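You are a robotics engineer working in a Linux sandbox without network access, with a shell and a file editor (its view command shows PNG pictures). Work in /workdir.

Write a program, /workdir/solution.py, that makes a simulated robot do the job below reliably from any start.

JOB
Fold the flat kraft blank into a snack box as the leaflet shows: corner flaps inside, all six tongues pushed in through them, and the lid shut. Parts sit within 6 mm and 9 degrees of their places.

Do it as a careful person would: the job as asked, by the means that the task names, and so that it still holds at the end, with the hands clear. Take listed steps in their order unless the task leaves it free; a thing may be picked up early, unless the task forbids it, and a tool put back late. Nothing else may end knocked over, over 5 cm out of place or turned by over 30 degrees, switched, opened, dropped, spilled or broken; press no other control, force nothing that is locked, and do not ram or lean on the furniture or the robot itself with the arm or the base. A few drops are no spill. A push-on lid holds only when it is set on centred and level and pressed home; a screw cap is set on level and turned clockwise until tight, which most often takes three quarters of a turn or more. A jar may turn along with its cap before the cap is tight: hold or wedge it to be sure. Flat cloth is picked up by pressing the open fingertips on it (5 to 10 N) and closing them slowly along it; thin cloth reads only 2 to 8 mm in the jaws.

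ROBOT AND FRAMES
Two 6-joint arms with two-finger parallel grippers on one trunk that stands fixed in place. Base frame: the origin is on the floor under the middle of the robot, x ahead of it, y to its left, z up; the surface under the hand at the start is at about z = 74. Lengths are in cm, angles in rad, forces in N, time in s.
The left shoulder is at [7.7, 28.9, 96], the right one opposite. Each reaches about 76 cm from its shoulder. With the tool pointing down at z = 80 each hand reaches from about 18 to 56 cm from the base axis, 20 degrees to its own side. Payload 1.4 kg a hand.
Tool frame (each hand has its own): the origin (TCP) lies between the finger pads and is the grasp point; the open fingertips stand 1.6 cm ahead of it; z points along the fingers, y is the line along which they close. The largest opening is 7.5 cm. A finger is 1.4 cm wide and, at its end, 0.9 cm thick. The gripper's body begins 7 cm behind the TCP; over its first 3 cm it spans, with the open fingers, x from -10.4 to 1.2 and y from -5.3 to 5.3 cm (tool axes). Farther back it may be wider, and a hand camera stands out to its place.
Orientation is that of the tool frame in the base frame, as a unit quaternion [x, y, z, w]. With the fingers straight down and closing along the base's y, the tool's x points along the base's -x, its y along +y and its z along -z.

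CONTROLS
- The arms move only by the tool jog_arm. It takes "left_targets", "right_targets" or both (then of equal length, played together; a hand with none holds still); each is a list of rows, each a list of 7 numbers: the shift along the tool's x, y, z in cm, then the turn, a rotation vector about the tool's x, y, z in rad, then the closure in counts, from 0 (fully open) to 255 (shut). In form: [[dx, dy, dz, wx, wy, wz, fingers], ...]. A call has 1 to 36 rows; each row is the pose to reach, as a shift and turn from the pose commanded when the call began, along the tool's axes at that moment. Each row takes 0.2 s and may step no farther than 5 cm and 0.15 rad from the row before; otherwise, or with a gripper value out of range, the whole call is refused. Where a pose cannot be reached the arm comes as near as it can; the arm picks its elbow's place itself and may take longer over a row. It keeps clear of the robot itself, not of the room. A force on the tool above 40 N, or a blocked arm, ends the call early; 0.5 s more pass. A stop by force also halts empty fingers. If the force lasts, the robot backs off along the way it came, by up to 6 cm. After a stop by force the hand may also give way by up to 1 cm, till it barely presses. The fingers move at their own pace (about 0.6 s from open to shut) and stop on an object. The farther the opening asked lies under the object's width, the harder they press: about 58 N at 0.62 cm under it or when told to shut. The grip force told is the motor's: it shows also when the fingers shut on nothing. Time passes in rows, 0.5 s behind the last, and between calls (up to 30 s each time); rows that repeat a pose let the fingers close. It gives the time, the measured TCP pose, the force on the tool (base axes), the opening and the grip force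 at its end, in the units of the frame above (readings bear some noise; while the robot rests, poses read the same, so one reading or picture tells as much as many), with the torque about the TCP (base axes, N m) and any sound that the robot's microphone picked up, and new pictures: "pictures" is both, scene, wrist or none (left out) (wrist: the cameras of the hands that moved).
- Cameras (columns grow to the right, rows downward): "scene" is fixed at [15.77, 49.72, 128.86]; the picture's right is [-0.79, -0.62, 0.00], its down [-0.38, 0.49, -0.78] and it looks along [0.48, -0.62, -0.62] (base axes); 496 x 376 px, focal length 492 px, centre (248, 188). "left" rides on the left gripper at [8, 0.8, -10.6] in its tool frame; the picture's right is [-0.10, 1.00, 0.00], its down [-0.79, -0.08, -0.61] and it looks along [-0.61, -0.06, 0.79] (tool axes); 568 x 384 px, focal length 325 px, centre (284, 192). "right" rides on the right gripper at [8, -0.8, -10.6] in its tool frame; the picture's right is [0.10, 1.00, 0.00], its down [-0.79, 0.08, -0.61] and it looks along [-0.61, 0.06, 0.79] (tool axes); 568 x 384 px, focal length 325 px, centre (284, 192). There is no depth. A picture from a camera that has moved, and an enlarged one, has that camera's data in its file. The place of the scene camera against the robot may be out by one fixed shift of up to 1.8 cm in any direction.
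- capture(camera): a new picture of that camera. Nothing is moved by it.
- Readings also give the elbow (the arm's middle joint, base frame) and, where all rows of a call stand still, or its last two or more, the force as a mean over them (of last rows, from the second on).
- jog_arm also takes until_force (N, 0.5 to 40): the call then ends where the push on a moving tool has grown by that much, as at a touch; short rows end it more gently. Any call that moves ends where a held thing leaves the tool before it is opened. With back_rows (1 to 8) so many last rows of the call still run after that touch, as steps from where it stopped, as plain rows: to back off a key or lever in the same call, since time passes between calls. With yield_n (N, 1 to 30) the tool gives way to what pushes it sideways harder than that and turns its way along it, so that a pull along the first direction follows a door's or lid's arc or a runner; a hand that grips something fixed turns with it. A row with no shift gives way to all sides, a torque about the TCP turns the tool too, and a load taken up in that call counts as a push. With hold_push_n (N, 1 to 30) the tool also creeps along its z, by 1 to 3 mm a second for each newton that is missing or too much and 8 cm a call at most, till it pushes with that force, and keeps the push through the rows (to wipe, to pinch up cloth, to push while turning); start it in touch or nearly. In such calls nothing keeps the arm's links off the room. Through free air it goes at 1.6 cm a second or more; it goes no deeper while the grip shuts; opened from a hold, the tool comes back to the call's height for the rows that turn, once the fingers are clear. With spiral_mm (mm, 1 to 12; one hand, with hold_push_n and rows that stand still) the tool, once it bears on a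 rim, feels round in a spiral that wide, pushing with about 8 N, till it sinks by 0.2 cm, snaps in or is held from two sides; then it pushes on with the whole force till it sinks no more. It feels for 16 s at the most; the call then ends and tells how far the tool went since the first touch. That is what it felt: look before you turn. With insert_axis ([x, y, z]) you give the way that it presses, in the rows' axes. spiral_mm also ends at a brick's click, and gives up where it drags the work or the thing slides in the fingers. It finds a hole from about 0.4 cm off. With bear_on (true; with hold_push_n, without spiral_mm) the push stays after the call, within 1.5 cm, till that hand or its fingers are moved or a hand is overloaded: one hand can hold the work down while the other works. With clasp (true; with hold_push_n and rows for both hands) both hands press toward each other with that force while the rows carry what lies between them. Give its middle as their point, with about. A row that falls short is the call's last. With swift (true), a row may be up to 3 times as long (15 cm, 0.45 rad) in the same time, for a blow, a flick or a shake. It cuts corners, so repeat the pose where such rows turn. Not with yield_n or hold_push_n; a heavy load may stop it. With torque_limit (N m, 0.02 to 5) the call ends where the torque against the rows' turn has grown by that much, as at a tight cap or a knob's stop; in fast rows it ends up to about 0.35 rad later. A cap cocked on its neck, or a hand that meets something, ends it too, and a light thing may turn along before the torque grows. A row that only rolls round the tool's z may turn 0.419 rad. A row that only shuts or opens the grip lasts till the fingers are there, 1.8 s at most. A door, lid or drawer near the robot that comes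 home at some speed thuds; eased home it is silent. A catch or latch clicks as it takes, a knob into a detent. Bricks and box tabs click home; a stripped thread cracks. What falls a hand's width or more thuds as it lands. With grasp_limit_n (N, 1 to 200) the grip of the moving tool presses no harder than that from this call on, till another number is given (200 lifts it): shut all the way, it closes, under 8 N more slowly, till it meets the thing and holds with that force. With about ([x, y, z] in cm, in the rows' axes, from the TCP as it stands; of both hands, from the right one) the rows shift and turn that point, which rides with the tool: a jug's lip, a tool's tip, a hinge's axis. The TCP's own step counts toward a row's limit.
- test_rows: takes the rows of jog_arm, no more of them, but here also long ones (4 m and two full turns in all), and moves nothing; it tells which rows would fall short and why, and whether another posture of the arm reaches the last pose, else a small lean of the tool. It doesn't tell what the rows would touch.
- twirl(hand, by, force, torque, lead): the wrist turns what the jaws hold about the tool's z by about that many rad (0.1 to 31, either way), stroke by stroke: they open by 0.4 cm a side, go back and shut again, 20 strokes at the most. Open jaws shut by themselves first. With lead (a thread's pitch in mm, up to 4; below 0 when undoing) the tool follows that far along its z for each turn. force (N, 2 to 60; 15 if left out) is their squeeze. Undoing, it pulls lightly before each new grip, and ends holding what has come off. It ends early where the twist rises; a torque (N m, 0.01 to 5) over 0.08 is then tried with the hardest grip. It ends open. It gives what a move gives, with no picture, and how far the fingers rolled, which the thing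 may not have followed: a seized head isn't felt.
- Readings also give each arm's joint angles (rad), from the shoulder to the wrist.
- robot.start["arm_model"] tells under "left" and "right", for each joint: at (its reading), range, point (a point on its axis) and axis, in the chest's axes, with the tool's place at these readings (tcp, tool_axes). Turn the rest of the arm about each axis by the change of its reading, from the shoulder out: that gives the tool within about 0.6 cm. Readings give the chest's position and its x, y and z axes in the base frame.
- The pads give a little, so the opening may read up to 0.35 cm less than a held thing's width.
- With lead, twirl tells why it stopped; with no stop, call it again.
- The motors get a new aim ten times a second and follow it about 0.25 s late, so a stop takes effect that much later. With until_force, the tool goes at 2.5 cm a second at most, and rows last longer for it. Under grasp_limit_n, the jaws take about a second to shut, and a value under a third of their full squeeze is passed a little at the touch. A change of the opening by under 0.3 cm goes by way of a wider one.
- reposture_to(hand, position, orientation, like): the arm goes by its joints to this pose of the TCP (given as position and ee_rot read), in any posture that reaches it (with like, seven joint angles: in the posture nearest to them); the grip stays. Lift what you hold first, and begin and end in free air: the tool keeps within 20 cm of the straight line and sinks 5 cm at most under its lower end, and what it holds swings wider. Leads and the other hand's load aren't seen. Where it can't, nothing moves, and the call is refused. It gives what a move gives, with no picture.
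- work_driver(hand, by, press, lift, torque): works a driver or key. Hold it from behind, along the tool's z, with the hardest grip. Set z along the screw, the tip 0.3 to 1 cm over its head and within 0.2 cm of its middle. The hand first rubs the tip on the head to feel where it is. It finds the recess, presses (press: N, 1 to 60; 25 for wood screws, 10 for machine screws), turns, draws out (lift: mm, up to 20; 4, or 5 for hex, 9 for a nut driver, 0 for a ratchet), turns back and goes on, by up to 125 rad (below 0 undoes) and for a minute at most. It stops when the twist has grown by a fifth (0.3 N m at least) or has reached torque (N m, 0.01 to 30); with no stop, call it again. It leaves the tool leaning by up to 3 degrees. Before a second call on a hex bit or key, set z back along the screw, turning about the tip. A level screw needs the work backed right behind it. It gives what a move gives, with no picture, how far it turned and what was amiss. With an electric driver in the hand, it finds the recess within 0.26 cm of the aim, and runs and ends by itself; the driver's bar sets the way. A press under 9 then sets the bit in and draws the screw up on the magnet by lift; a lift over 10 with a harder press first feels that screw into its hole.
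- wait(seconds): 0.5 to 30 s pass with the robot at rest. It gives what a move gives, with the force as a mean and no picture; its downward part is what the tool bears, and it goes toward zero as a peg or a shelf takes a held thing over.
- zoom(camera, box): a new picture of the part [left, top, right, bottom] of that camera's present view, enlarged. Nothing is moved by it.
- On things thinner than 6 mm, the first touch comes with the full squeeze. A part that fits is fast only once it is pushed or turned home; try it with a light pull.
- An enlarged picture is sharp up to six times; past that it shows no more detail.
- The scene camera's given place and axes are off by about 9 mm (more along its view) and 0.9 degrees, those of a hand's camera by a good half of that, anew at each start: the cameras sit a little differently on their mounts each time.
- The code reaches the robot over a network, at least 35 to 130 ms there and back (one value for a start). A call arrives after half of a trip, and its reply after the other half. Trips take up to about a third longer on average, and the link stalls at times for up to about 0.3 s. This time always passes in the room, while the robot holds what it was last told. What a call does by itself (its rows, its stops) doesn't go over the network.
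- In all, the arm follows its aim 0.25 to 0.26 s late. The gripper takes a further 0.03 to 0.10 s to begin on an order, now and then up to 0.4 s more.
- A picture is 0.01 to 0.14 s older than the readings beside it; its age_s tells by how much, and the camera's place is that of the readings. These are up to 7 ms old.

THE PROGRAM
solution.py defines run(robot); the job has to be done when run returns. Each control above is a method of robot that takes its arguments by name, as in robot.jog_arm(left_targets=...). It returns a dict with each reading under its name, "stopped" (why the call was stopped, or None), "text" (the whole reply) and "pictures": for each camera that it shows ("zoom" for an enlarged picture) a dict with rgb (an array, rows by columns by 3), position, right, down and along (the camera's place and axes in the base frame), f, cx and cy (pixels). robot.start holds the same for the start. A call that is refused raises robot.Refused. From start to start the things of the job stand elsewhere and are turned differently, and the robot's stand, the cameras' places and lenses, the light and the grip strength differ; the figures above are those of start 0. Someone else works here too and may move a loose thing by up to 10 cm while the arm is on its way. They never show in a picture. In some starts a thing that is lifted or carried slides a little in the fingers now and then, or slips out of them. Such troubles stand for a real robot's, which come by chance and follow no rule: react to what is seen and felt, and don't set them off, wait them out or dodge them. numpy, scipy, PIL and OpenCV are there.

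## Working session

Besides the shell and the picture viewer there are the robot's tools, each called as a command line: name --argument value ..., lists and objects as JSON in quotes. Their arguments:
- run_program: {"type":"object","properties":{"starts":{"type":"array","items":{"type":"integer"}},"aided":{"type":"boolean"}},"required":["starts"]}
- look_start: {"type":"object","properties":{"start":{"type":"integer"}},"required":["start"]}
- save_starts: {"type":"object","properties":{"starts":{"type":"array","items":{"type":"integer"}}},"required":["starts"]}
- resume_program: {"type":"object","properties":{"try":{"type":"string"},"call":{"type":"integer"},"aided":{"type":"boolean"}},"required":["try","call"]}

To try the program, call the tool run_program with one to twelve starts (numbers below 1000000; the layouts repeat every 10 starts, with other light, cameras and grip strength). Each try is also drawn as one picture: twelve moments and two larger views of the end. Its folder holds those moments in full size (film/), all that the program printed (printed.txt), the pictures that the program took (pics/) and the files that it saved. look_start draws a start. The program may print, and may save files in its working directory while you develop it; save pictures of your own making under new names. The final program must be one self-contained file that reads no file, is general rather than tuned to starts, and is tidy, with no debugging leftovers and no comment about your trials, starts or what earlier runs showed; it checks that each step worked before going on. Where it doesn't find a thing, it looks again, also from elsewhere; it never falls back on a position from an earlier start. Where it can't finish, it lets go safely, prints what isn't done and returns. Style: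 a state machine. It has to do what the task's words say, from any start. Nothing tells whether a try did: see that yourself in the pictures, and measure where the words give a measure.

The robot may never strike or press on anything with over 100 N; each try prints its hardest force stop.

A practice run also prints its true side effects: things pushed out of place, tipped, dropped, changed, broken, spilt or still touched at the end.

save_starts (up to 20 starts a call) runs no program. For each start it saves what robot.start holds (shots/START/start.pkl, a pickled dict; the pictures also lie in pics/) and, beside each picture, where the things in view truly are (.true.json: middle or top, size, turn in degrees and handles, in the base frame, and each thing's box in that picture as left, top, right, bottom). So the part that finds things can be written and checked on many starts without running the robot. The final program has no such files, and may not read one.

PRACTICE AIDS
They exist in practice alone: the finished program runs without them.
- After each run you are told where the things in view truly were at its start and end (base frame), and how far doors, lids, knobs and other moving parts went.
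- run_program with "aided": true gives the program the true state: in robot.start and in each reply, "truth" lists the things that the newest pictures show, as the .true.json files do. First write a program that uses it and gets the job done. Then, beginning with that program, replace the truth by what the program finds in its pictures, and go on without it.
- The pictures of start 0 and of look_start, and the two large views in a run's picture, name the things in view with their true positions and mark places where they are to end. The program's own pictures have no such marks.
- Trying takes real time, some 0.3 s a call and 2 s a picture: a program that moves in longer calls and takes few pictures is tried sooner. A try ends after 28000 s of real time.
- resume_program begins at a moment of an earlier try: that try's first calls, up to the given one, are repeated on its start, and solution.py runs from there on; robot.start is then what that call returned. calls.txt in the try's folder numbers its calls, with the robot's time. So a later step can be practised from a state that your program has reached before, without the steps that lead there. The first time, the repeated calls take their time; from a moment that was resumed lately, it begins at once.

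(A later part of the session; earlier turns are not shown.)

```bash
cd /workdir; cat src/h_work.py
```

```text
from g_plan import *  # DEV

# ---------------------------------------------------------------- strokes

MIRROR = np.diag([1.0, -1, 1])
ONE_FINGER = 2.5  # The opening at which one finger works alone.
POKE = 69  # How far a skirt's tongue is pushed in, in degrees: the table allows no more. It springs back to about 40.
# How deep a finger goes in over a wall's tongue, and how far toward the lid. After a miss the next is tried.
HOLDS = ((0.6, 0.18), (0.6, 0.3), (0.55, 0), (0.5, 0.2), (0.6, -0.15))


def held(hand, heading, dip, roll):
    """Tool axes from the left hand's heading, dip and roll in degrees; the right hand's are their mirror image."""
    R = turn(Z, heading) @ turn(Y, dip - 90) @ DOWN @ turn(Z, roll)
    return R if hand.model.side > 0 else MIRROR @ R @ MIRROR


def grid(hand, headings, dips, rolls):
    return np.array([held(hand, heading, dip, roll) for heading in headings for dip in dips for roll in rolls])


def from_the_side(hand):
    """Tool axes with which to push toward the other hand, and how much each is disliked."""
    return grid(hand, range(-90, -29, 15), (15, 25, 35), range(-120, 121, 30)), lambda R: hand.model.side * R[:, 1, 2]


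def lower_finger(R):
    return -np.sign(R[2, 1])


def on_panel(name, along, inset):
    """A point of a panel: so far along its crease from the middle, and so far in from its outer edge."""
    _, point, way, (x0, x1, y0, y1) = PARTS[name]
    length = (x1 - x0) * abs(way[0]) + (y1 - y0) * abs(way[1])
    return vec(*point) + (length - inset) * vec(*way) + along * np.abs(way[::-1])


def bearing(card, name, point, **options):
    """The station at which the fingertips bear on the outside of a panel."""
    return Touch(card, card.at(name, point, -0.05), -card.frames[name].R[:, 2], without=(name,), **options)


def carry(card, name, point, **options):
    """The station at which the jaws lie on both sides of a panel. The stroke's axes are then the panel's own."""
    return Touch(card, card.at(name, point), ride=card.frames[name].R, without=(name,), **options)


def glide(start, goal, count, lead=1.8):
    """Poses of the card from start to goal, with the shift ahead of the turn."""
    return [Pose(start.toward(goal, min(1, lead * t)).p, start.toward(goal, t).R) for t in np.linspace(0, 1, count)]


def pinch_axes(name, slants):
    """Axes, in a panel's frame, of jaws that take its outer edge, at these slants in degrees."""
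    way = vec(*PARTS[name][2], 0)
    return np.array([turn(Z, slant) @ aim(-way, y=side * Z) for slant in slants for side in (1, -1)])


def slip_under(card, name, along, finger, depth=0.6):
    """Stations at which one finger comes down beside a panel's outer edge and slides under it."""
    def station(inset, height, **options):
        x, y, _ = card.at(name, on_panel(name, along, inset))
        return Touch(card, vec(x, y, TABLE + height), Z, ONE_FINGER, finger, **options)
    edge = card.at(name, on_panel(name, along, 0))[2] - TABLE
    low = max(0.08, edge - 1.3)
    return [station(-1.3, edge + 1.5), station(-1.3, low), station(depth, low, without=(name,))]


class Lift:
    """A stroke in which the side of the shut fingers bears on a panel's edge, lifts it and lays the panel over.

    The cards are the states that it goes through. The hand dips along the crease, and leans outward by so many
    degrees at the panel's slopes of 25, 90, 150 and 180. From the slope `upright` on, the fingertips bear on its face."""

    def __init__(self, hand, cards, name, along, dip, leans, upright=45, inset=0.8):
        first, side, edge = cards[0], hand.model.side, on_panel(name, along, 0)
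        self.out = first.pose.R @ (*PARTS[name][2], 0)
        crease = np.cross(Z, self.out)
        ahead = crease * np.sign(crease @ (1, -side, 0))
        heading = np.c_[ahead, np.cross(Z, ahead), Z]

        def slope(card):
            way = card.frames[name].R @ (*PARTS[name][2], 0)
            return 90 + np.degrees(np.arctan2(-way @ self.out, way[2]))

        def axes(card):
            return turn(crease, np.interp(slope(card), (25, 90, 150, 180), leans)) @ heading @ held(hand, 0, dip, 0)

        def on_edge(card, away=0.0, up=0.0):
            corner = (TIP_HALF, -np.sign(axes(card)[:, 1] @ self.out) * TIP_THICK / 2, 0)
            return Touch(card, card.at(name, edge) + away * self.out + (up - below) * Z, lead=corner,
                         ride=axes(card), without=(name,))

        def on_face(card):
            point = on_panel(name, along, np.interp(slope(card), (90, 120), (0.8, inset)))
            return bearing(card, name, point, ride=axes(card))

        below = np.clip(first.at(name, edge)[2] - TABLE - 0.03, 0, 0.8)
        self.on_table = below < 0.8
        self.above, self.beside, self.begun = on_edge(first, 1.0, 2.5), on_edge(first, 1.0), on_edge(first, 0, 0.7)
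        self.met = on_edge(first)
        self.rise = [on_edge(card) for card in cards if 16 < slope(card) <= upright - 20]
        self.over = [on_face(card) for card in cards if slope(card) > upright]
        self.stations = [self.beside, on_edge(first, -1.5), self.over[0]] + self.rise[::-3] + self.over[::-3]


def tongue_jaws(hand, card, tongue, bend, slant):
    """For jaws at `bend` degrees to a tongue's panel: their frame at its root (x along the fingers' way,
    z toward the finger that lies on the panel's edge), their axes, and how high that edge is in the frame."""
    panel, root, way, _ = PARTS[tongue]
    way = vec(*way, 0)
    frame = card.folded(**{tongue: bend}).frames[tongue] @ Pose((*root, 0), np.c_[way, np.cross(Z, way), Z])
    strip = np.abs(on_panel(panel, 0, 0)[0] - root[0])
    return frame, aim(X, y=-hand.model.side * Z) @ turn(Y, -slant), strip * np.sin(np.radians(bend))


def finger_corner(axes, slant, depth):
    """Where, in the frame of a tongue, a slanting finger's corner lies when it is so deep in and in the middle."""
    short, long = depth * np.tan(np.radians(slant)), depth / np.tan(np.radians(slant))
    return depth * X + (min(long, 2 * TIP_HALF / np.cos(np.radians(slant)) - short) - short) / 2 * np.cross(axes[:, 1], X)


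def tongue_clamp(hand, card, tongue, bend, hold=HOLDS[0], slant=25, gap=None, back=0.0):
    """The station at which the jaws hold the strip between a tongue's root and the panel's edge."""
    frame, axes, edge = tongue_jaws(hand, card, tongue, bend, slant)
    corner = finger_corner(axes, slant, hold[0]) + (0, -hand.model.side * hold[1], edge / 2)
    return Touch(card, frame @ corner, gap=gap or edge + 0.1,
                 lead=(TIP_HALF, 0, back), ride=frame.R @ axes, without=(PARTS[tongue][0],))


def tongue_poke(hand, card, tongue, angle, bend=POKE, slant=25, depth=0.5, back=0.0):
    """The station at which the lower finger of the open hand, at `bend` to the panel, holds a tongue at an angle."""
    frame, axes, _ = tongue_jaws(hand, card, tongue, bend, slant)
    point = tongue_jaws(hand, card, tongue, angle, slant)[0] @ finger_corner(axes, slant, depth)
    return Touch(card, point, gap=OPEN, lead=(TIP_HALF, hand.model.side * OPEN / 2, back), ride=frame.R @ axes,
                 without=(PARTS[tongue][0],))


def tongue_rule(hand, card, tongue, bend, reach, slant=25, gap=3.0):
    """The station at which one finger lies on the panel's edge like a rule and reaches so far over the tongue."""
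    frame, axes, edge = tongue_jaws(hand, card, tongue, bend, slant)
    return Touch(card, frame @ (reach, 0, edge - 0.15 - gap / 2), gap=gap, lead=(0, 0, -0.5), ride=frame.R @ axes,
                 without=(PARTS[tongue][0],))


# ---------------------------------------------------------------- the hands at the card

class Work:
    """What the hands do at the card. With the lid toward the robot, the left hand has the card's right side."""

    def __init__(self, rig, card, things):
        """The card is as it is believed to be, and `seen` as it last was seen. `worked` holds the creases that may
        have changed. `waver` grows with each trouble in a row, and lets other plans than the best have their turn."""
        self.rig, self.card, self.seen, self.things = rig, card, card, things
        self.worked, self.waver = set(), 0

    def best(self, costs, scale=0.4):
        return np.argmin(costs + scale * self.waver * RANDOM.uniform(size=len(costs)))

    def hand_at(self, name):
        return self.rig.left if name[-1] == "R" else self.rig.right

    def room(self, hand, beside=None):
        """What the hand has to keep clear of, with the other hand where it is, or at some stations."""
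        other = self.rig.other(hand)
        places = [(other.goal, other.gap)] if beside is None else [(other.joints_for(p), gap) for p, gap in beside]
        return Room(hand, self.things, other, places)

    def alone(self, hand):
        return [(self.parked(self.rig.other(hand)), SHUT)]

    def choose(self, hand, touches, choices, liking=lambda R: 0, beside=None, free=False):
        """The best of some tool axes for a stroke. Where they are free and room is short, others near them are tried."""
        room = self.room(hand, beside)
        cost, worst = stroke_cost(room, touches, choices, liking)
        for spread in (0.1, 0.05) if free and worst[np.argmin(cost)] > 0 else ():
            choices = np.array([rot(RANDOM.normal(0, spread * (k > 0), 3)) @ R
                                for R in choices[np.argsort(cost)[:4]] for k in range(20)])
            cost, worst = stroke_cost(room, touches, choices, liking)
        best = self.best(cost)
        DEV.say("choose", hand, touches[0].ride @ choices[best], cost[best], worst[best])  # DEV
        if not np.isfinite(cost[best]):
            raise Trouble(f"the {hand.name} hand has no way to reach the card")
        return choices[best]

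    def pick(self, hand, strokes, beside=None):
        """The best of some strokes, each given with its stations and a cost of its own."""
        room = self.room(hand, beside)
        costs = [stroke_cost(room, stations)[0][0] + cost for _, stations, cost in strokes]
        if not np.isfinite(min(costs)):
            raise Trouble(f"the {hand.name} hand has no way to reach the card")
        DEV.say("pick", hand, strokes[np.argmin(costs)][1][0].ride, min(costs), stroke_cost(room, strokes[np.argmin(costs)][1])[1][0])  # DEV
        return strokes[self.best(costs)][0]

    def go(self, hand, pose, gap=SHUT):
        end = hand.joints_for(pose)
        if np.abs(end - hand.goal).max() > 1e-3 or gap != hand.gap:
            way = find_way(self.room(hand), hand.goal, end, max(gap, hand.gap), self.card)
            if way is None:
                raise Trouble(f"the {hand.name} hand finds no free way")
            self.rig.play({hand: hand.swing(way, gap)})
            if np.linalg.norm(hand.pose.p - pose.p) > 0.5:
                DEV.note("LAG", hand.name, hand.pose.p - pose.p, hand.checks, hand.goal)  # DEV
                self.rig.await_rest(hand)
                DEV.note("REST", hand.name, hand.pose.p - pose.p)  # DEV
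            hand.check()

    def follow(self, hand, touches, axes=np.eye(3), step=1.0, rest=0):
        """Run through the stations, and take the card to be as at the last."""
        self.rig.move(hand, *[touch.pose(axes) for touch in touches], step=step, rest=rest)
        self.card = touches[-1].card

    def parked(self, hand):
        return Pose((33, 24 * hand.model.side, 90), held(hand, -20, 75, 0))

    def overlook(self, hand):
        return Pose((41, 10 * hand.model.side, 95), held(hand, -60, 80, 0))

    def stand_aside(self, hand):
        self.go(hand, Pose((28, 36 * hand.model.side, 97), DOWN))

    def park(self, hand):
        self.go(hand, self.parked(hand))

    def withdraw(self, hand, distance=3.0):
        """Draw a hand back along its fingers, or, where the arm does not allow that, as nearly so as it can."""
        hand.push, back = np.zeros(3), -hand.target.R[:, 2]
        ways = [unit(back + share * aside) for share in (0, 0.4, 0.8, 1.6) for aside in (Z, X, -X)]
        ends = [hand.target.shifted(distance * way) for way in ways]
        self.rig.move(hand, next((end for end in ends if hand.model.joints_for(end) is not None), ends[0]), step=0.7)

    def pin(self, hand, cards, name, point, beside, force=12, choices=None, leaving=(), waiting=None):
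        """Press on a panel that lies on the table, so that it stays there while the other hand works beside.

        That hand first goes to where it is waiting. A wrist that stands over the fingertips presses hardest."""
        touches = [Touch(card, card.at(name, point, 0.03), Z) for card in cards]
        if choices is None:
            choices = grid(hand, range(-90, 1, 15), (35, 45, 55, 65, 75), range(-120, 121, 30))
        axes = self.choose(hand, touches + list(leaving), choices,
                           lambda R: 0.04 * np.linalg.norm(R[:, :2] @ WRIST_IN_HAND, axis=1), beside, free=True)
        if waiting:
            self.park(hand)
        self.go(self.rig.other(hand), *waiting or self.alone(hand)[0])
        self.go(hand, touches[0].pose(axes).shifted(3 * Z))
        self.follow(hand, touches[:1], axes, step=0.7)
        self.rig.press(hand, -force * Z)
        return axes

    def unpin(self, hand):
        self.rig.press(hand, 0 * Z)
        self.rig.move(hand, hand.target.backed(1.5).shifted(2 * Z))

    def look_at(self, hand, point):
        nominal = held(hand, -65, 78, 0)
        touch = Touch(self.card, point, lead=hand.model.camera_in_hand() @ (0, -6, 28))
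        axes = self.choose(hand, [touch], grid(hand, range(-95, -15, 15), (62, 70, 78, 86), (-15, 0, 15)),
                           lambda R: 2 * (3 - (R * nominal).sum((1, 2))))
        self.go(hand, touch.pose(axes))

    def look_from(self, hand, eye, point):
        """Bring the camera to a place, with the fingers opened out of its way."""
        camera = hand.model.camera_in_hand()
        touch, way = Touch(self.card, eye, gap=OPEN, lead=camera.p), unit(point - eye)
        axes = self.choose(hand, [touch], grid(hand, range(-90, 91, 15), range(66, 99, 8), range(-60, 61, 20)),
                           lambda R: 6 * np.linalg.norm(way @ R @ camera.R - unit((0, -0.3, 1)), axis=1))
        self.go(hand, touch.pose(axes), OPEN)

    def vantages(self, hand, count):
        """Poses over the blank whose views tell most about the arm's model, the first from high above."""
        model, random, room = hand.model, np.random.default_rng(1), self.room(hand)
        eye, middle, found = model.camera_in_hand(), self.card.at("back", (0, 6)), []
        for _ in range(1500):
            R = held(hand, *random.uniform((-90, 30, -120), (20, 90, 120)))
            lead = eye @ (random.uniform(20, 30) * vec(0, -0.25, 1))
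            pose = Pose(middle + random.uniform(-4, 4, 3) * (1, 1, 0) - R @ lead, R)
            q = model.joints_for(pose, 0.2) if (R @ eye.R)[2, 2] < -0.5 and pose.p[2] > TABLE + 6 else None
            if q is not None and q[2] > 0.6 and room.shortfall(q[None], pose.p[None], R[None], SHUT, np.zeros((0, 3)))[0] < -3.5:
< truncated lines 278-323 >
...@ fit.card.pose)

    def plan_lift(self, hand, cards, name, along):
        lifts = [(Lift(hand, cards, name, along, dip, (-5, lean, lean, 0)), -0.01 * lean - 0.005 * dip)
                 for dip in (50, 55, 60, 70, 80) for lean in (30, 45)]
        return self.pick(hand, [(lift, lift.stations, cost) for lift, cost in lifts], self.alone(hand))

    def catch(self, hand, lift, force):
        """Bring the fingers against the panel's edge and begin to lift it. Gives how far off they met it."""
        rig = self.rig
        for down in (3, 4, 5, 4, 5) if lift.on_table else (0,):
            self.go(hand, lift.above.pose())
            rig.move(hand, lift.beside.pose(), step=0.6)
            rig.press(hand, -down * Z)
            rig.move(hand, lift.met.pose(), step=0.4)
            for share in (1, 0.5):
                rig.press(hand, -share * down * Z - (force + 0.35 * down) * lift.out)
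                if (hand.pose.p - hand.target.p) @ lift.out < 0.3:
                    break
            offset = hand.pose.p - hand.target.p
            DEV.note("edge", down, offset @ lift.out, offset[2])  # DEV
            if not lift.on_table:
                return np.zeros(3)
            if offset @ lift.out > -1:
                offset = np.clip(offset @ lift.out, -0.5, 0.3) * lift.out + np.clip(offset[2], -0.5, 0.5) * Z
                hand.push = 0.6 * Z - force * lift.out
                rig.move(hand, lift.begun.pose().shifted(offset), step=0.3)
                DEV.note("begun", (hand.pose.p - hand.target.p) @ lift.out, (hand.pose.p - hand.target.p)[2])  # DEV
                if (hand.pose.p - hand.target.p) @ lift.out > -1:
                    return offset
            rig.press(hand, 0 * Z)
            rig.move(hand, hand.target.shifted(2.5 * Z))
        raise Trouble("the fingers do not catch the card's edge")

    def lift(self, hand, lift, force):
        """Make a lifting stroke, up to where the fingertips come to bear on the panel's face."""
        offset = self.catch(hand, lift, force)
        hand.push = -0.8 * force * lift.out
        self.rig.move(hand, *[touch.pose().shifted(offset) for touch in lift.rise], lift.over[0].pose(), step=0.4)
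        DEV.note("risen", (hand.pose.p - hand.target.p) @ lift.out, (hand.pose.p - hand.target.p)[2])  # DEV
        hand.push = 0 * Z

    def fold(self, name, last, rest, base, pin_at, beside=()):
        """With its base pinned, lay a side panel or a flap over to the last angle, so that it springs back to rest."""
        hand = self.hand_at(name)
        other, before = self.rig.other(hand), self.card
        flat = before.folded(**{base: 0})
        cards = [flat.folded(**{name: angle}) for angle in np.linspace(flat.angles[name], last, 17)]
        lift = self.plan_lift(hand, cards, name, 0.4 * name.startswith("lidflap"))
        self.pin(other, [flat, cards[-1]], base, pin_at,
                 [(touch.pose(), touch.gap) for touch in lift.stations + list(beside)])
        self.lift(hand, lift, 3 * (flat.angles[name] < 45))
        self.follow(hand, lift.over[1:], step=0.8, rest=1)
        self.rig.settle(hand)
        DEV.truth("over", name); DEV.shot(self)  # DEV
        self.rig.call("wait", seconds=4)
        self.follow(hand, [touch for touch in lift.over[::-1] if touch.card.angles[name] > rest - 8])
        self.card = before.folded(**{name: rest, base: min(before.angles[base], 9)})
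        self.withdraw(hand)

    def crease(self, tongue, hold, rule):
        """Bend an upright side wall's tongue in too far with the jaws, and smooth it back to its proper angle."""
        rig, hand, wall, before = self.rig, self.hand_at(tongue), PARTS[tongue][0], self.card
        entry = np.clip(before.angles[wall] - 34, 28, 42)
        self.go(hand, tongue_clamp(hand, before, tongue, entry, hold, gap=ONE_FINGER, back=2.5).pose(), ONE_FINGER)
        rig.settle(hand)
        seen = self.sight(hand, [wall])
        pushed, upright = seen.folded(**{wall: 93}), seen.folded(**{wall: 79})
        self.follow(hand, [tongue_clamp(hand, seen, tongue, entry, hold)], step=0.4, rest=1)
        rig.settle(hand)
        DEV.truth("entered", wall, tongue, hand=hand)  # DEV
        rig.grip(hand, SHUT, grasp_limit_n=4)
        DEV.truth("gripped", wall, tongue, hand=hand)  # DEV
        self.follow(hand, [tongue_clamp(hand, pushed, tongue, 57, hold)], step=0.3, rest=8)
        DEV.truth("swept", wall, tongue, hand=hand)  # DEV
        self.follow(hand, [tongue_clamp(hand, upright, tongue, 42, hold)], step=0.3)
        DEV.truth("back", wall, tongue, hand=hand)  # DEV
        rig.move(hand, tongue_rule(hand, upright, tongue, 42, -0.3).pose(), step=0.5, gap=3.0, rest=2)
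        DEV.truth("opened", wall, tongue, hand=hand)  # DEV
        self.follow(hand, [tongue_rule(hand, upright, tongue, rule, reach) for reach in (-0.3, 1.7)], step=0.4, rest=5)
        DEV.truth("ruled", wall, tongue, hand=hand)  # DEV
        rig.grip(hand, 5.0)
        self.withdraw(hand, 4.5)
        DEV.truth("left", wall, tongue, hand=hand)  # DEV
        self.card = before.folded(**{tongue: 65, wall: 76})

    def poke(self, tongue, force=3.5):
        """Push a skirt's tongue in through the flap behind it, while the other hand holds the lip.

        The finger drags the skirt outward as it leaves, and so it then presses the skirt back."""
        rig, hand, skirt, before = self.rig, self.hand_at(tongue), PARTS[tongue][0], self.card
        holder, inward = rig.other(hand), -hand.model.side * Y
        self.go(hand, tongue_poke(hand, before.folded(**{skirt: 90}), tongue, 0, back=2.5).pose(), OPEN)
        rig.settle(hand)
        seen = self.sight(hand, [skirt, "lip"])
        if seen.angles["lip"] < 78:
            raise Trouble("the lip is not held upright")
        upright = seen.folded(**{skirt: 90})
        first = tongue_poke(hand, seen, tongue, 0).point - tongue_poke(hand, upright, tongue, 0).point
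        rig.move(hand, tongue_poke(hand, upright, tongue, 0).pose().shifted(first - 0.3 * inward), step=0.4, rest=1)
        rig.settle(hand)
        rig.press(holder, -12 * Z)
        for angle in (0, 20, 40, 55, POKE):
            touch = tongue_poke(hand, upright, tongue, angle)
            share = min(1, 0.4 + angle / 30)
            hand.push = force * share * (max(0.5, np.cos(np.radians(angle))) * inward + np.sin(np.radians(angle)) * Z)
            holder.push = -12 * Z - 0.7 * (hand.push @ inward) * inward
            rig.play({hand: hand.line([touch.pose()], 0.1), holder: [(holder.goal, SHUT)]}, 2)
            DEV.note("poke", angle, hand.pose.p - hand.target.p, holder.pose.p - holder.target.p)  # DEV
        DEV.truth("poked", "lip", skirt, tongue, "lidflap" + skirt[-1], hand=hand); DEV.shot(self)  # DEV
        rig.call("wait", seconds=2)
        hand.push, holder.push = 0 * Z, -5 * Z
        rig.play({hand: hand.line([tongue_poke(hand, upright, tongue, 45).pose()], 0.1), holder: [(holder.goal, SHUT)]}, 3)
        DEV.truth("eased", "lip", skirt, tongue, "lidflap" + skirt[-1], hand=hand)  # DEV
        self.withdraw(hand)
        DEV.truth("unpoked", "lip", skirt, tongue, "lidflap" + skirt[-1], hand=hand)  # DEV
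        beside = tongue_poke(hand, upright, tongue, 0).pose().shifted(-2 * upright.pose.R[:, 1])
        rig.move(hand, beside.backed(2), beside, step=0.5)
        rig.press(hand, 3 * inward)
        rig.call("wait", seconds=2)
        self.withdraw(hand)
        DEV.truth("smoothed", "lip", skirt, tongue, "lidflap" + skirt[-1], hand=hand)  # DEV
        self.card = before.folded(**{tongue: 38})

    def gauge(self, tongue):
        """Measure a tongue: a wall's slantwise from across the card, a skirt's from above."""
        hand, panel = self.hand_at(tongue), PARTS[tongue][0]
        if panel.startswith("skirt"):
            eye, free, most = (-3, -6 * hand.model.side, 22), (panel, "lidflap" + panel[-1], "lip"), 75
        else:
            hand, eye, free, most = self.rig.other(hand), (-12, -20 * hand.model.side, 15), (), 100
        point = self.card.at(tongue, TONGUES[tongue].mean(0))
        self.park(self.rig.other(hand))
        self.look_from(hand, point + eye, point)
        view = self.rig.close_up(hand, point, 2.5)
        if DEV.fake: return  # DEV
        DEV.store(self, view, "zoom_" + tongue)  # DEV
        self.card = self.seen = self.card.folded(**{tongue: gauge_tongue(self.card, tongue, view, free, most) - 1.5})
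        DEV.gauged(self, tongue)  # DEV

    def pinch_stroke(self, hand, cards, name, along=0.0, depth=1.0, gap=ONE_FINGER, beside=None, slants=range(-45, 46, 15)):
        stations = [carry(card, name, on_panel(name, along, depth), gap=gap) for card in cards]
        return stations, self.choose(hand, stations, pinch_axes(name, slants), beside=beside)

    def pinch(self, hand, stations, axes, force=8):
        """Take a panel's outer edge between the jaws and carry it through these stations."""
        self.go(hand, stations[0].pose(axes).backed(3.2), stations[0].gap)
        self.rig.settle(hand, 0.2)
        self.follow(hand, stations[:1], axes, 0.6)
        self.rig.grip(hand, SHUT, grasp_limit_n=force)
        self.follow(hand, stations[1:] or stations, axes, 0.8, 1)

    def let_go(self, hand):
        self.rig.grip(hand, ONE_FINGER)
        self.withdraw(hand)

    def lean_out(self, name, last, rest, base, pin_at):
        """With its base pinned, bend an upright panel back to the last angle, so that it springs forward to rest."""
        hand, before = self.hand_at(name), self.card
        cards = [before.folded(**{name: angle, base: 0}) for angle in np.linspace(before.angles[name], last, 5)]
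        stations, axes = self.pinch_stroke(hand, cards, name, beside=self.alone(hand))
        self.pin(self.rig.other(hand), cards[:1], base, pin_at, [(touch.pose(axes), touch.gap) for touch in stations[::4]])
        self.pinch(hand, *self.pinch_stroke(hand, cards, name))
        DEV.truth("leant", name)  # DEV
        self.rig.call("wait", seconds=2)
        self.let_go(hand)
        self.card = before.folded(**{name: rest})

    def squeeze(self, force):
        """Let the hands push toward each other."""
        for hand in self.rig.hands:
            hand.push = -force * hand.model.side * Y
        self.rig.play({hand: [(hand.goal, hand.gap)] for hand in self.rig.hands}, 4)

    def clasp(self, poses, force=3.0):
        """Take the box between both hands, by its side walls, and carry it through these poses."""
        rig, shut, ways = self.rig, self.card.folded(wallL=90, wallR=90), {}
        for side in SIDES:
            hand, wall = self.hand_at(side), "wall" + side
            stations = [bearing(shut.moved(pose), wall, on_panel(wall, 1.3, 1.3), ride=pose.R @ poses[0].R.T)
                        for pose in poses]
            axes = self.choose(hand, stations[::4], *from_the_side(hand), self.alone(hand))
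            ways[hand] = [touch.pose(axes) for touch in stations]
        for hand in rig.hands:
            self.park(hand)
        for hand in rig.hands:
            self.go(hand, ways[hand][0].shifted(3 * hand.model.side * Y))
        rig.play({hand: hand.line(ways[hand][:1], 0.3) for hand in rig.hands})
        DEV.truth("clasp", "floor", "front", "wallL", "wallR", "frontflapL", "frontflapR", "backflapL", "backflapR")  # DEV
        self.squeeze(force)
        DEV.truth("squeezed", "floor", "front", "wallL", "wallR", "frontflapL", "frontflapR", "backflapL", "backflapR"); DEV.shot(self)  # DEV
        rig.play({hand: [(hand.joints_for(pose), SHUT) for pose in ways[hand]] for hand in rig.hands}, 1)
        self.card = shut.moved(poses[-1])
        self.squeeze(0)
        rig.play({hand: hand.line([hand.target.shifted(3 * hand.model.side * Y)], 0.4) for hand in rig.hands})

    def plan_drag(self, goal):
        """The grip that slides the open card farthest toward a pose. A panel that lies low is first lifted from below."""
        rig, card, plans = self.rig, self.card, []
        for hand, name, along in ((rig.right, "wallL", 0), (rig.left, "wallR", 0), (rig.right, "front", -4),
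                                  (rig.right, "front", 0), (rig.right, "front", 4)):
            room, point = self.room(hand, self.alone(hand)), on_panel(name, along, 1.0)
            low = card.angles[name] < 35
            raised = card.folded(**{name: 50}) if low else card
            if low and card.at(name, on_panel(name, along, 0))[2] < TABLE + 1:
                continue
            stations = [carry(raised.moved(pose), name, point, gap=ONE_FINGER) for pose in glide(card.pose, goal, 19)]
            choices = pinch_axes(name, (-30, -15, 0, 15, 30))
            costs = np.maximum.accumulate([stroke_cost(room, [touch], choices)[0] for touch in stations[::2]])
            for k, axes in enumerate(choices):
                count, lying = np.sum(costs[:, k] < 1), stations[0].ride @ axes
                if count > 1:
                    under = slip_under(card, name, along, lower_finger(lying)) if low else []
                    cost = costs[count - 1, k] - count + 0.3 * abs(k // 2 - 2)
                    cost += stroke_cost(room, under, lying[None])[0][0] if low else 0
                    plans.append((cost, hand, name, point, axes, under, stations[:2 * count - 1]))
        if not any(np.isfinite(plan[0]) for plan in plans):
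            raise Trouble("no hand can take hold of the card")
        DEV.note("drag", *[f"{p[1].name} {p[2]} {len(p[6])} {p[0]:.1f}" for p in sorted(plans, key=lambda plan: plan[0])[:1]])  # DEV
        return plans[self.best([plan[0] for plan in plans], 2)][1:]

    def drag(self, goal):
        """Take the open card by a panel and slide it toward a pose, as far as one grip goes."""
        rig, card = self.rig, self.card
        hand, name, point, axes, under, stations = self.plan_drag(goal)
        other, lying = rig.other(hand), stations[0].ride @ axes
        if under:
            self.pin(other, [card], "floor", (-0.2 * point[0], 3),
                     [(under[1].pose(lying), ONE_FINGER), (stations[0].pose(axes), ONE_FINGER)], 8,
                     waiting=(under[0].pose(lying), ONE_FINGER))
            self.follow(hand, under[1:2], lying, rest=1)
            rig.settle(hand)
            self.follow(hand, under[2:] + [bearing(card.folded(**{name: angle}), name, point, gap=ONE_FINGER,
                                                   finger=lower_finger(lying)) for angle in (22, 30, 38)], lying, 0.6)
            self.follow(hand, stations[:1], axes, 0.6, 1)
            rig.grip(hand, SHUT, grasp_limit_n=25)
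            self.unpin(other)
            self.park(other)
        else:
            self.park(other)
            self.pinch(hand, stations[:1], axes, 25)
        self.follow(hand, stations[1:], axes, 1.5, 1)
        DEV.shot(self)  # DEV
        self.let_go(hand)
        self.card = card.folded(**{name: 25 if under else card.angles[name]}).moved(self.card.pose)
        return name
```

```bash
cd /workdir; cat src/i_job.py
```

```text
from h_work import *  # DEV

# ---------------------------------------------------------------- the job


CORNER_FLAPS = ("frontflapL", "frontflapR", "backflapL", "backflapR")
WALL_TONGUES = ("fronttongue", "backtongue")
BENT = (61, 71)  # The angles within which a wall's tongue is left.
MOST_TRIES, MOST_TROUBLES = 9, 14


class Job(Work):
    """The state machine. Each state works at one part and ends with a look; the card as then seen tells the next."""

    def __init__(self, rig):
        super().__init__(rig, Card(Pose((50, -3, TABLE + 0.03)), AS_CUT), np.zeros((0, 3)))
        self.table, self.found, self.unsure = None, False, False
        self.tries, self.misses, self.troubles, self.aims = Counter(), Counter(), 0, {}

    def run(self):
        """Gives what is not done, or None."""
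        while True:
            state, part = self.next_state()
            if state is None:
                return None
            step = " ".join(filter(None, (state.__name__.replace("_", " "), part)))
            if self.tried(state, part) >= MOST_TRIES or self.troubles >= MOST_TROUBLES:
                return step
            DEV.state(self, state, part)  # DEV
            self.tries[state.__name__, part] += 1
            try:
                state(part)
                self.waver *= state == self.look_again
            except Trouble as trouble:
                DEV.trouble(self, trouble)  # DEV
                print(f"{step}: {trouble}")
                self.troubles, self.waver, self.unsure = self.troubles + 1, self.waver + 1, True
                self.worked.update({part} & set(PANELS))
                self.release()

    def tried(self, state, part=None):
        return self.tries[state.__name__, part]

    def release(self):
        """Stop pushing, let go, and draw both hands back from the card."""
        for hand in self.rig.hands:
            with suppress(Trouble):
                self.rig.press(hand, 0 * Z)
        for hand in self.rig.hands:
            if np.linalg.norm(card_skin(self.card, hand.pose.p) - hand.pose.p, axis=1).min() < 2.5:
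                with suppress(Trouble):
                    self.rig.grip(hand, max(hand.gap, 1.5))
                    self.withdraw(hand)
            with suppress(Trouble):
                self.rig.move(hand, hand.target.shifted(2 * Z))

    def finish(self):
        for hand in self.rig.hands:
            with suppress(Trouble):
                self.park(hand)

    # Which state comes next.

    def next_state(self):
        if self.table is None:
            return (self.calibrate if self.found else self.find), None
        if self.unsure:
            return self.look_again, None
        if self.card.upright():
            return self.next_while_upright()
        if min(self.card.angles["floor"], self.card.angles["front"]) < 75:
            return self.next_while_open()
        return self.next_while_on_back()

    def outside(self, state, part, low, high, angle=None):
        """Whether a part's angle calls for a state. The bounds widen a little with each further try."""
        slack = 0.5 * max(self.tried(state, part) - 1, 0)
        return not low - slack <= (self.card.angles[part] if angle is None else angle) <= high + slack

    def astray(self, goal, shift, degrees):
        apart, angle = self.card.pose.gap(goal)
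        return apart > shift or angle > np.radians(degrees)

    def next_while_open(self):
        angles = self.card.angles
        begun = any(angles[flap] > 30 for flap in CORNER_FLAPS)
        if angles["floor"] < 10 and self.astray(self.folding_place(), *((2.5, 9) if begun else (1.2, 4))):
            return self.place, None
        for flap in CORNER_FLAPS:
            if self.outside(self.set_corner_flap, flap, 77, 95):
                return self.set_corner_flap, flap
        for side in "RL":
            if any(self.outside(self.bend_tongues, "wall" + side, *BENT, angles[end + side]) for end in WALL_TONGUES):
                return self.bend_tongues, "wall" + side
            if self.outside(self.lean_wall, "wall" + side, 50, 67):
                return self.lean_wall, "wall" + side
        return self.roll_up, None

    def next_while_on_back(self):
        angles = self.card.angles
        for wall in ("wallL", "wallR"):
            if angles[wall] < (70 if self.tried(self.slide_out) else 79):
                return self.shut_wall, wall
        if angles["lidtongueL"] < 20 and angles["lidtongueR"] < 20:
            if not self.tried(self.slide_out) or self.astray(self.lid_place(), 2.5, 9):
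                return self.slide_out, None
            for skirt in ("skirtR", "skirtL"):
                if self.outside(self.set_skirt, skirt, 85, 91.5):
                    return self.set_skirt, skirt
            for side in "RL":
                if self.outside(self.set_lid_flap, "lidflap" + side, max(89, angles["skirt" + side] + 0.5), 94):
                    return self.set_lid_flap, "lidflap" + side
        for tongue in ("lidtongueR", "lidtongueL"):
            if self.outside(self.push_lid_tongue, tongue, 28, 75):
                return self.push_lid_tongue, tongue
        return self.stand_up, None

    def next_while_upright(self):
        if self.card.angles["lid"] < 25 and not self.tried(self.shut_lid):
            if self.astray(self.standing_place(), 2.5, 7):
                return self.tuck_flap, "frontflapR"
            for flap in ("frontflapR", "frontflapL"):
                if not self.tried(self.tuck_flap, flap) or self.outside(self.tuck_flap, flap, 0, 97):
                    return self.tuck_flap, flap
        if self.card.angles["lid"] < 84:
            return self.shut_lid, None
        if not self.tried(self.press_lip):
            return self.press_lip, None
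        return None, None

    def folding_place(self):
        """Where the box is folded: lid toward the robot, back wall on the table, room on both sides."""
        x = max(self.table.edge + 11, np.clip(self.table.edge + 13.8, 48.5, 52))
        return Pose((x, max(self.lid_place().p[1], np.interp(x, (49, 52.5), (-3, 7))), TABLE + 0.03), turn(Z, 90))

    def lid_place(self):
        """Where the lid is folded: all of it on the table."""
        y = np.clip(self.table.low[:, 1].max(initial=-99) + 22.3, -3, 9)
        return Pose((max(39, self.table.edge + 3.1) + PARTS["lip"][1][1], y, TABLE + 0.03), turn(Z, 90))

    def standing_place(self, heading=182):
        """Where the box is shut: on its floor, with its front toward the left hand."""
        floor = Pose((max(46, self.table.edge + 8), 9, TABLE + 0.03), turn(Z, heading))
        return floor @ self.card.frames["floor"].inv() @ self.card.pose

    # The states.

    def find(self, _):
        """Find the blank: with the fixed camera, then with the arms out of its way, then with each hand's."""
        rig, attempt = self.rig, (self.tried(self.find) - 1) % 4
        for hand in rig.hands if attempt else ():
            self.stand_aside(hand)
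        if attempt > 1:
            self.go(rig.hands[attempt - 2], self.overlook(rig.hands[attempt - 2]))
        fit = find_card(self.card, rig.view(rig.hands[attempt - 2]) if attempt > 1 else rig.scene(), 180 if attempt else 60)
        DEV.note("found", fit.support(), fit.card.pose.p)  # DEV
        if fit.share() > 0.72 and fit.support()[0] > 200:
            self.card, self.found = fit.card, True
            self.things = leaning_board(self.card.pose.p[0] + 13)

    def calibrate(self, _):
        """Look at the blank from many sides to learn where the hands truly are, and map the table."""
        rig, self.found = self.rig, False
        calibration = Calibration(rig.hands, self.card)
        for hand in rig.hands:
            self.stand_aside(hand)
        for hand in rig.hands:
            for pose in self.vantages(hand, 10):
                with suppress(Trouble):
                    self.go(hand, pose)
                    calibration.add_sight(hand, rig.view(hand))
            self.stand_aside(hand)
            if calibration.count(hand) < 8:
                raise Trouble(f"the {hand.name} camera does not see the blank stay in its place")
        self.card = self.seen = calibration.card
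        self.go(rig.left, self.overlook(rig.left))
        self.sight(rig.left)
        self.table = Table(self.card, calibration.views())
        self.things, self.unsure = self.table.things, False

    def look_again(self, _):
        """Find out how the card lies after a trouble. If the hands' cameras failed to, the fixed one looks first."""
        if self.tried(self.look_again) > 1:
            for hand in self.rig.hands:
                self.stand_aside(hand)
            scene = self.rig.scene()
            self.card = max((find_card(card, scene, 180) for card in (self.card, self.seen)), key=Fit.merit).card
        self.survey("back", [name for name in PANELS if self.card.angles[name] != self.seen.angles[name]])
        self.unsure, self.tries["look_again", None] = False, 0

    def place(self, _):
        self.survey("back", [self.drag(self.folding_place()), "lid"])

    def set_corner_flap(self, flap):
        _, point, way, _ = PARTS[flap]
        self.set_upright(flap, 86, (152, 81), PARTS[flap][0], (-2 * way[0], max(point[1], -7.6)), "floor")

    def bend_tongues(self, wall):
        """Raise a side wall and bend its tongues in."""
        side, hand = wall[-1], self.hand_at(wall)
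        tongues = [end + side for end in WALL_TONGUES if not BENT[0] <= self.card.angles[end + side] <= BENT[1]]
        other, pin_at = self.rig.other(hand), (-2.5 * SIDES[side], 0)
        clamps = [tongue_clamp(hand, self.card.folded(**{wall: angle}), end + side, bend)
                  for end in WALL_TONGUES for angle, bend in ((93, 57), (80, 26))]
        if self.card.angles[wall] < 69:
            self.fold(wall, 138, 77, "floor", pin_at, clamps)
        else:
            self.pin(other, [self.card], "floor", pin_at, [(touch.pose(), ONE_FINGER) for touch in clamps])
        for tongue in tongues:
            miss = np.clip(65 - self.card.angles[tongue], -6, 6) if self.card.angles[tongue] > 45 else 0
            self.aims[tongue] = np.clip(self.aims.get(tongue, 36) + 0.7 * miss, 28, 44)
            hold = HOLDS[self.misses[wall] % len(HOLDS)]
            hold = DEV.hold(tongue, hold, self.misses[wall])  # DEV
            self.crease(tongue, hold, self.aims[tongue])
        self.unpin(other)
        self.survey(wall, [wall])
        for tongue in tongues:
            self.gauge(tongue)
        self.misses[wall] += any(self.card.angles[tongue] < 55 for tongue in tongues)

    def lean_wall(self, wall):
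        """Leave a side wall leaning outward, for the corner flaps to pass its tongues."""
        self.set_upright(wall, 60, (125, 47), "floor", (-2.5 * SIDES[wall[-1]], 0), wall)

    def roll_up(self, _):
        """Lift the front wall and roll it over, so that the floor rises too and the box lies on its back wall."""
        rig, card = self.rig, self.card
        cards = ([card.folded(front=front) for front in np.linspace(card.angles["front"], 90, 8)]
                 + [card.folded(front=90, floor=floor) for floor in np.linspace(card.angles["floor"], 90, 7)[1:]])
        roller, side = (rig.left, "L") if card.pose.p[1] > -1 else (rig.right, "R")
        holder, sign = rig.other(roller), roller.model.side
        lifts = [(Lift(roller, cards, "front", along, dip, (-lean, -lean / 2, 0, 0), 88, 1.5), 0.05 * lean)
                 for along, dip, lean in product((0, 2 * sign), (60, 70), (12, 16, 20, 24))]
        lift = self.pick(roller, [(lift, lift.stations, cost) for lift, cost in lifts], self.alone(roller))
        point, back = (sign, np.clip(card.pose.p[0] - self.table.edge - 0.5, 9.5, 11.3)), card.pose.R[:, 1]
        leaving = [Touch(cards[-1], card.at("back", point) + share * (6 * back + 5 * Z), Z,
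                         ride=turn(card.pose.R[:, 0], 22 * share)) for share in (0.3, 0.6, 1)]
        axes = self.pin(holder, [card, cards[-1]], "back", point, [(touch.pose(), SHUT) for touch in lift.stations],
                        choices=grid(holder, range(-50, 16, 10), (35, 40, 45, 50), range(60, 121, 10)), leaving=leaving)
        self.lift(roller, lift, 2)
        if (roller.pose.p - roller.target.p) @ lift.out < -0.7:
            self.worked.add("front")
            raise Trouble("the front wall does not rise")
        for touch in lift.over:
            roller.push = -(2.5 + 3.5 * touch.normal[2] ** 2) * touch.normal
            self.follow(roller, [touch], step=0.7)
            DEV.note("roll", touch.card.angles["floor"], roller.pose.p - roller.target.p)  # DEV
        self.seat(roller)
        DEV.note("rolled", roller.pose.p - roller.target.p, holder.pose.p - holder.target.p)  # DEV
        DEV.truth("rolled", "floor", "front", "wallL", "wallR")  # DEV
        if roller.pose.p[2] > roller.target.p[2] + 0.6:
            roller.push = 0 * Z
            self.follow(roller, lift.over[::-1], step=0.7)
            self.worked.update(("floor", "front"))
            self.card = card.folded(floor=35, front=35)
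            raise Trouble("the floor does not come upright")
        shift = self.shove(roller, holder)
        rig.press(holder, 0 * Z)
        rig.move(holder, *[touch.pose(axes).shifted(shift) for touch in leaving])
        self.park(holder)
        DEV.truth("unpinned", "floor", "front", "wallL", "wallR")  # DEV
        self.push_wall(side)

    def shove(self, roller, holder):
        """Slide the box in from the table's edge, over which its lid would tip it. Gives the shift."""
        rig, room, before = self.rig, self.card.pose.p[0] - self.table.edge, roller.pose.p
        if room > 13.3:
            return np.zeros(3)
        roller.push, holder.push = -2.5 * Z, 2.5 * X - 6 * Z
        rig.play({hand: hand.line([hand.target.shifted((15 - room) * X)], 0.25) for hand in (roller, holder)}, 2)
        holder.push = -8 * Z
        rig.play({holder: [(holder.goal, SHUT)]}, 2)
        self.seat(roller)
        shift = (roller.pose.p - before)[0] * X
        self.card = self.card.moved(self.card.pose.shifted(shift))
        DEV.note("shoved", roller.pose.p - before, roller.pose.p - roller.target.p, holder.pose.p - holder.target.p)  # DEV
        DEV.truth("shoved", "floor", "front", "wallL", "wallR")  # DEV
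        return shift

    def seat(self, roller):
        """Bear down on the rolled box until its floor and its front wall rest on the corner flaps."""
        self.rig.press(roller, 2 * self.card.pose.R[:, 1] - 6 * Z)
        self.rig.press(roller, -4 * Z)

    def wall_stroke(self, side, beside=None):
        wall, hand = "wall" + side, self.hand_at(side)
        stations = [bearing(self.card.folded(**{wall: angle}), wall, on_panel(wall, 0, 1.3))
                    for angle in np.linspace(self.card.angles[wall], 83, 3)]
        return stations, self.choose(hand, stations, *from_the_side(hand), beside)

    def push_wall(self, side):
        """While the other hand bears on the front wall, shut a side wall so that its tongues enter the flaps."""
        rig, hand = self.rig, self.hand_at(side)
        stations, axes = self.wall_stroke(side)
        self.go(hand, stations[0].pose(axes).shifted(2 * stations[0].normal))
        self.follow(hand, stations, axes, 0.4, 1)
        rig.press(hand, -1.5 * stations[-1].normal)
        DEV.truth("door", "floor", "front", "wall" + side, "frontflap" + side, "backflap" + side)  # DEV
        rig.press(hand, 0 * Z)
        self.withdraw(hand)
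        self.unpin(rig.other(hand))
        self.survey("front", ["floor", "front", "wall" + side])

    def shut_wall(self, wall):
        side, hand = wall[-1], self.hand_at(wall)
        stations, axes = self.wall_stroke(side, self.alone(hand))
        self.pin(self.rig.other(hand), [self.card], "front", on_panel("front", 0, 3.5),
                 [(touch.pose(axes), SHUT) for touch in stations], 5)
        self.push_wall(side)

    def slide_out(self, _):
        """Squeeze both side walls home, and slide the box away until the whole lid lies on the table."""
        self.clasp(glide(self.card.pose, self.lid_place(), 17, 1))
        self.survey("lid", ["wallL", "wallR"])

    def set_skirt(self, skirt):
        """Once the lip's flap stands beside the skirt, the lip is pinned flat to keep that flap out of the way."""
        base, y = ("lip", 25.3) if self.card.angles["lidflap" + skirt[-1]] > 45 else ("lid", 19)
        self.set_upright(skirt, 88, (149.5, 85), base, (-2.5 * SIDES[skirt[-1]], y), "lid")

    def set_lid_flap(self, flap):
        self.set_upright(flap, 92, (161.5, 88.5), "lip", (-2 * SIDES[flap[-1]], 25.3), "lid")

    def set_upright(self, name, rest, first_aims, base, pin_at, focus):
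        """Lay a panel over, or bend it back, so that it stays at the rest angle.

        The first aims tell how far to go in each case. Each miss corrects the aim for the next try."""
        back = bool(self.card.angles[name] > rest)
        aim = self.aims.get((name, back), first_aims[back])
        (self.lean_out if back else self.fold)(name, aim, rest, base, pin_at)
        self.unpin(self.rig.other(self.hand_at(name)))
        self.survey(focus, [name, "lip" if focus == "lid" else "front"])
        if self.card.angles[name] > 40:
            self.aims[name, back] = min(aim + np.clip(rest - self.card.angles[name], -10, 10) / (1 if back else 0.8), 174)

    def hold_lip(self, side):
        """Take the lip with the hand of the other side and hold it upright, its flaps inside the skirts.

        A lip that lies on the table is first brought within reach by tipping the box at a skirt."""
        rig, card, hand, skirt = self.rig, self.card, self.hand_at(side), "skirt" + side
        holder, tilt = rig.other(hand), 12 * (card.angles["lip"] < 30)
        tipped = [card.moved(hinge(card.creases["floor"][0], card.pose.R[:, 0], angle) @ card.pose)
                  for angle in np.linspace(tilt, 0, 6)]
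        cards = [state.folded(lip=angle)
                 for state, angle in zip(tipped, np.linspace(min(card.angles["lip"] + 32, 90.5), 90.5, 6))]
        beside = [(tongue_poke(hand, cards[-1], "lidtongue" + side, POKE).pose(), OPEN)]
        self.park(holder)
        if tilt:
            self.pinch(hand, *self.pinch_stroke(hand, tipped[::-1], skirt, -2, 1.2, 2, slants=(-45, 45)), 15)
            beside.append((hand.target, 2))
        else:
            self.park(hand)
        stations, axes = self.pinch_stroke(holder, cards, "lip", -3 * SIDES[side], 1.3, 5.5 if tilt else 3.5, beside,
                                           range(-45, 46, 5))
        self.pinch(holder, stations[:1], axes, 25)
        DEV.truth("taken", "lip", "lidflapL", "lidflapR", "skirtL", "skirtR"); DEV.shot(self)  # DEV
        if tilt:
            self.let_go(hand)
        self.follow(holder, stations[1:], axes, 0.5, 1)
        rig.press(holder, -2 * Z)

    def push_lid_tongue(self, tongue):
        holder = self.rig.other(self.hand_at(tongue))
        self.hold_lip(tongue[-1])
        self.poke(tongue)
        self.rig.press(holder, 0 * Z)
        self.let_go(holder)
        self.survey("lid", ["lip"])
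        if self.card.angles["lip"] < 75:
            self.card = self.seen = self.card.folded(lidtongueL=0, lidtongueR=0)
        else:
            self.gauge(tongue)

    def stand_up(self, _):
        """Take a skirt and tip the box on its lower edge from its back onto its floor, swinging it to suit the wrist."""
        card, hand, swing = self.card.folded(skirtR=90.5), self.rig.left, 70
        edge, end = card.creases["floor"][0], card.moved(self.standing_place(90 + swing)).creases["floor"][0]
        cards = [card.moved(hinge(edge, Z, swing * t).shifted(t * (end - edge))
                            @ hinge(edge, card.pose.R[:, 0], card.angles["floor"] * t) @ card.pose)
                 for t in np.linspace(0, 1, 13)]
        cards.append(cards[-1].moved(cards[-1].pose.shifted(cards[-1].pose.R[:, 2])))
        self.park(self.rig.right)
        self.pinch(hand, *self.pinch_stroke(hand, cards, "skirtR", -1, 1.4, 2, slants=range(30, 56, 5)), 20)
        DEV.truth("stood", "lid", "lip", "skirtL", "skirtR"); DEV.shot(self, (-20, -50, 15))  # DEV
        self.rig.grip(hand, 2)
        self.rig.move(hand, hand.target.shifted(5 * self.card.pose.R[:, 2] + 1.5 * Z), step=0.7)
        self.survey("floor", ["lid"])

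    def tuck_flap(self, flap):
        """Pinch a front flap against its side wall, for the tongue drags it inward on its way through.

        The fingers' wide side is kept raised, clear of the tongue. They also bring the box to its place."""
        hand, wall, card = self.rig.left, "wall" + flap[-1], self.card.folded(**{flap: 90})
        stations = [carry(card.moved(pose), wall, on_panel(wall, -0.5, 1), gap=4.5)
                    for pose in glide(card.pose, self.standing_place(), 4, 1)]
        choices = pinch_axes(wall, range(-50, 51, 5))
        self.park(self.rig.right)
        self.pinch(hand, stations, self.choose(hand, stations, choices[choices[:, :2, 0] @ PARTS[wall][2] < 0]), 12)
        DEV.truth("tucked", wall, flap, "fronttongue" + flap[-1], hand=hand); DEV.shot(self)  # DEV
        self.let_go(hand)
        self.survey("floor", [flap])

    def shut_lid(self, _):
        """Straddle the ridge between lid and lip, and bear it down along its arc, which also holds the box in place."""
        rig, card = self.rig, self.card
        hand, across = rig.left, card.pose.R[:, 0]
        cards = [card.folded(lid=angle) for angle in np.linspace(card.angles["lid"], 90, 10)]
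        stations = [Touch(state, state.creases["lip"][0], gap=2, lead=(0, 0, -0.9), without=("lid", "lip"),
                          ride=turn(across, np.interp(state.angles["lid"], (0, 90), (-25, 10)))) for state in cards]
        self.stand_aside(rig.right)
        axes = self.choose(hand, stations, np.array([turn(card.pose.R[:, 2], lean) @ aim(-Z, x=way * across)
                                                     for lean in range(-40, 41, 5) for way in (1, -1)]))
        self.go(hand, stations[0].pose(axes).backed(3), 2)
        self.follow(hand, stations[:1], axes, 0.5)
        DEV.truth("on", "lid", "lip"); DEV.shot(self, (-20, -50, 15))  # DEV
        self.follow(hand, stations[1:], axes, 0.6)
        rig.press(hand, -7 * Z)
        DEV.truth("pressed", "lid", "lip", "skirtL", "skirtR", "lidtongueL", "lidtongueR")  # DEV
        rig.press(hand, 0 * Z)
        self.withdraw(hand)
        self.survey("lid", ["lid"])

    def press_lip(self, _):
        """Press the lip against the front wall, so that the lid's tongues come free of the side walls."""
        rig, card, hand = self.rig, self.card, self.rig.left
        stations = [bearing(card.folded(lip=angle), "lip", on_panel("lip", -2, 0.7)) for angle in (84, 90)]
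        normal = stations[0].normal
        axes = self.choose(hand, stations, grid(hand, range(-135, -44, 15), range(15, 61, 10), range(-120, 121, 30)),
                           lambda R: R[:, :, 2] @ normal, self.alone(hand))
        self.pin(rig.right, [card], "lid", (-2, 18), [(touch.pose(axes), SHUT) for touch in stations])
        self.go(hand, stations[0].pose(axes).shifted(2 * normal))
        self.follow(hand, stations[:1], axes, 0.4, 1)
        for force in (2, 4.5, 1, 4.5, 0):
            rig.press(hand, -force * normal)
            rig.call("wait", seconds=1)
        self.withdraw(hand)
        self.unpin(rig.right)
        self.survey("lid", ["lid"])


def run(robot):
    job = DEV.begin(robot) if DEV.resume else None  # DEV
    job = job or DEV.begin(robot, Job(Rig(robot)))  # DEV
    if not job:  # DEV
        job = Job(Rig(robot))  # DEDENT
    undone = job.run()
    job.finish()
    print(f"Not done: {undone}, and the steps after it." if undone else "The box is folded and shut.")
    DEV.end(job)  # DEV
```

```bash
cd /workdir; sed -n 575,600p runs/079_start63/calls.txt | cut -c1-260; echo; sed -n 745,762p runs/079_start63/calls.txt | cut -c1-260; ls runs/079_start63 | head -80
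```

```text
575 1052.3 s jog_arm
576 1054.5 s jog_arm
577 1055.6 s wait
578 1056.7 s wait
579 1056.7 s capture
580 1059.4 s jog_arm
581 1060.5 s wait
582 1060.5 s capture
583 1063.8 s jog_arm
584 1066.6 s jog_arm
585 1068.2 s jog_arm
586 1070.6 s jog_arm
587 1072.7 s jog_arm
588 1074.2 s jog_arm
589 1075.4 s jog_arm
590 1076.6 s jog_arm
591 1078.1 s jog_arm
592 1078.9 s jog_arm
593 1079.6 s jog_arm
594 1080.8 s jog_arm
595 1082.5 s jog_arm
596 1083.4 s jog_arm
597 1084.6 s jog_arm
598 1086.2 s jog_arm
599 1087.1 s jog_arm
600 1089.0 s jog_arm

745 1382.9 s jog_arm
746 1383.9 s wait
747 1384.0 s capture
748 1387.5 s jog_arm
749 1390.0 s jog_arm
750 1391.6 s jog_arm
751 1394.0 s jog_arm
752 1396.9 s jog_arm
753 1398.7 s jog_arm
754 1400.6 s jog_arm
755 1401.4 s jog_arm
756 1402.2 s jog_arm
757 1403.3 s jog_arm
758 1404.9 s jog_arm
759 1405.9 s jog_arm
760 1407.0 s jog_arm
761 1408.6 s jog_arm
762 1409.6 s jog_arm
calls.txt
film
film.png
log.txt
map.png
pics
printed.txt
seen_103.pkl
seen_103.png
seen_128.pkl
seen_128.png
seen_166.pkl
seen_166.png
seen_193.pkl
seen_193.png
seen_246.pkl
seen_246.png
seen_273.pkl
seen_273.png
seen_334.pkl
seen_334.png
seen_363.pkl
seen_363.png
seen_421.pkl
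seen_421.png
seen_448.pkl
seen_448.png
seen_487.pkl
seen_487.png
seen_506.pkl
seen_506.png
seen_524.pkl
seen_524.png
seen_553.pkl
seen_553.png
seen_582.pkl
seen_582.png
seen_608.pkl
seen_608.png
seen_636.pkl
seen_636.png
seen_661.pkl
seen_661.png
seen_691.pkl
seen_691.png
seen_719.pkl
seen_719.png
seen_747.pkl
seen_747.png
seen_771.pkl
seen_771.png
seen_793.pkl
seen_793.png
seen_845.pkl
seen_845.png
seen_894.pkl
seen_894.png
seen_917.pkl
seen_917.png
seen_934.pkl
seen_934.png
seen_950.pkl
seen_950.png
seen_968.pkl
seen_968.png
seen_996.pkl
seen_996.png
sight_296.png
sight_313.png
sight_386.png
sight_401.png
sight_79.png
sight_814.png
sight_866.png
snap_0.pkl
snap_1.pkl
snap_103.pkl
snap_128.pkl
snap_166.pkl
snap_193.pkl
```

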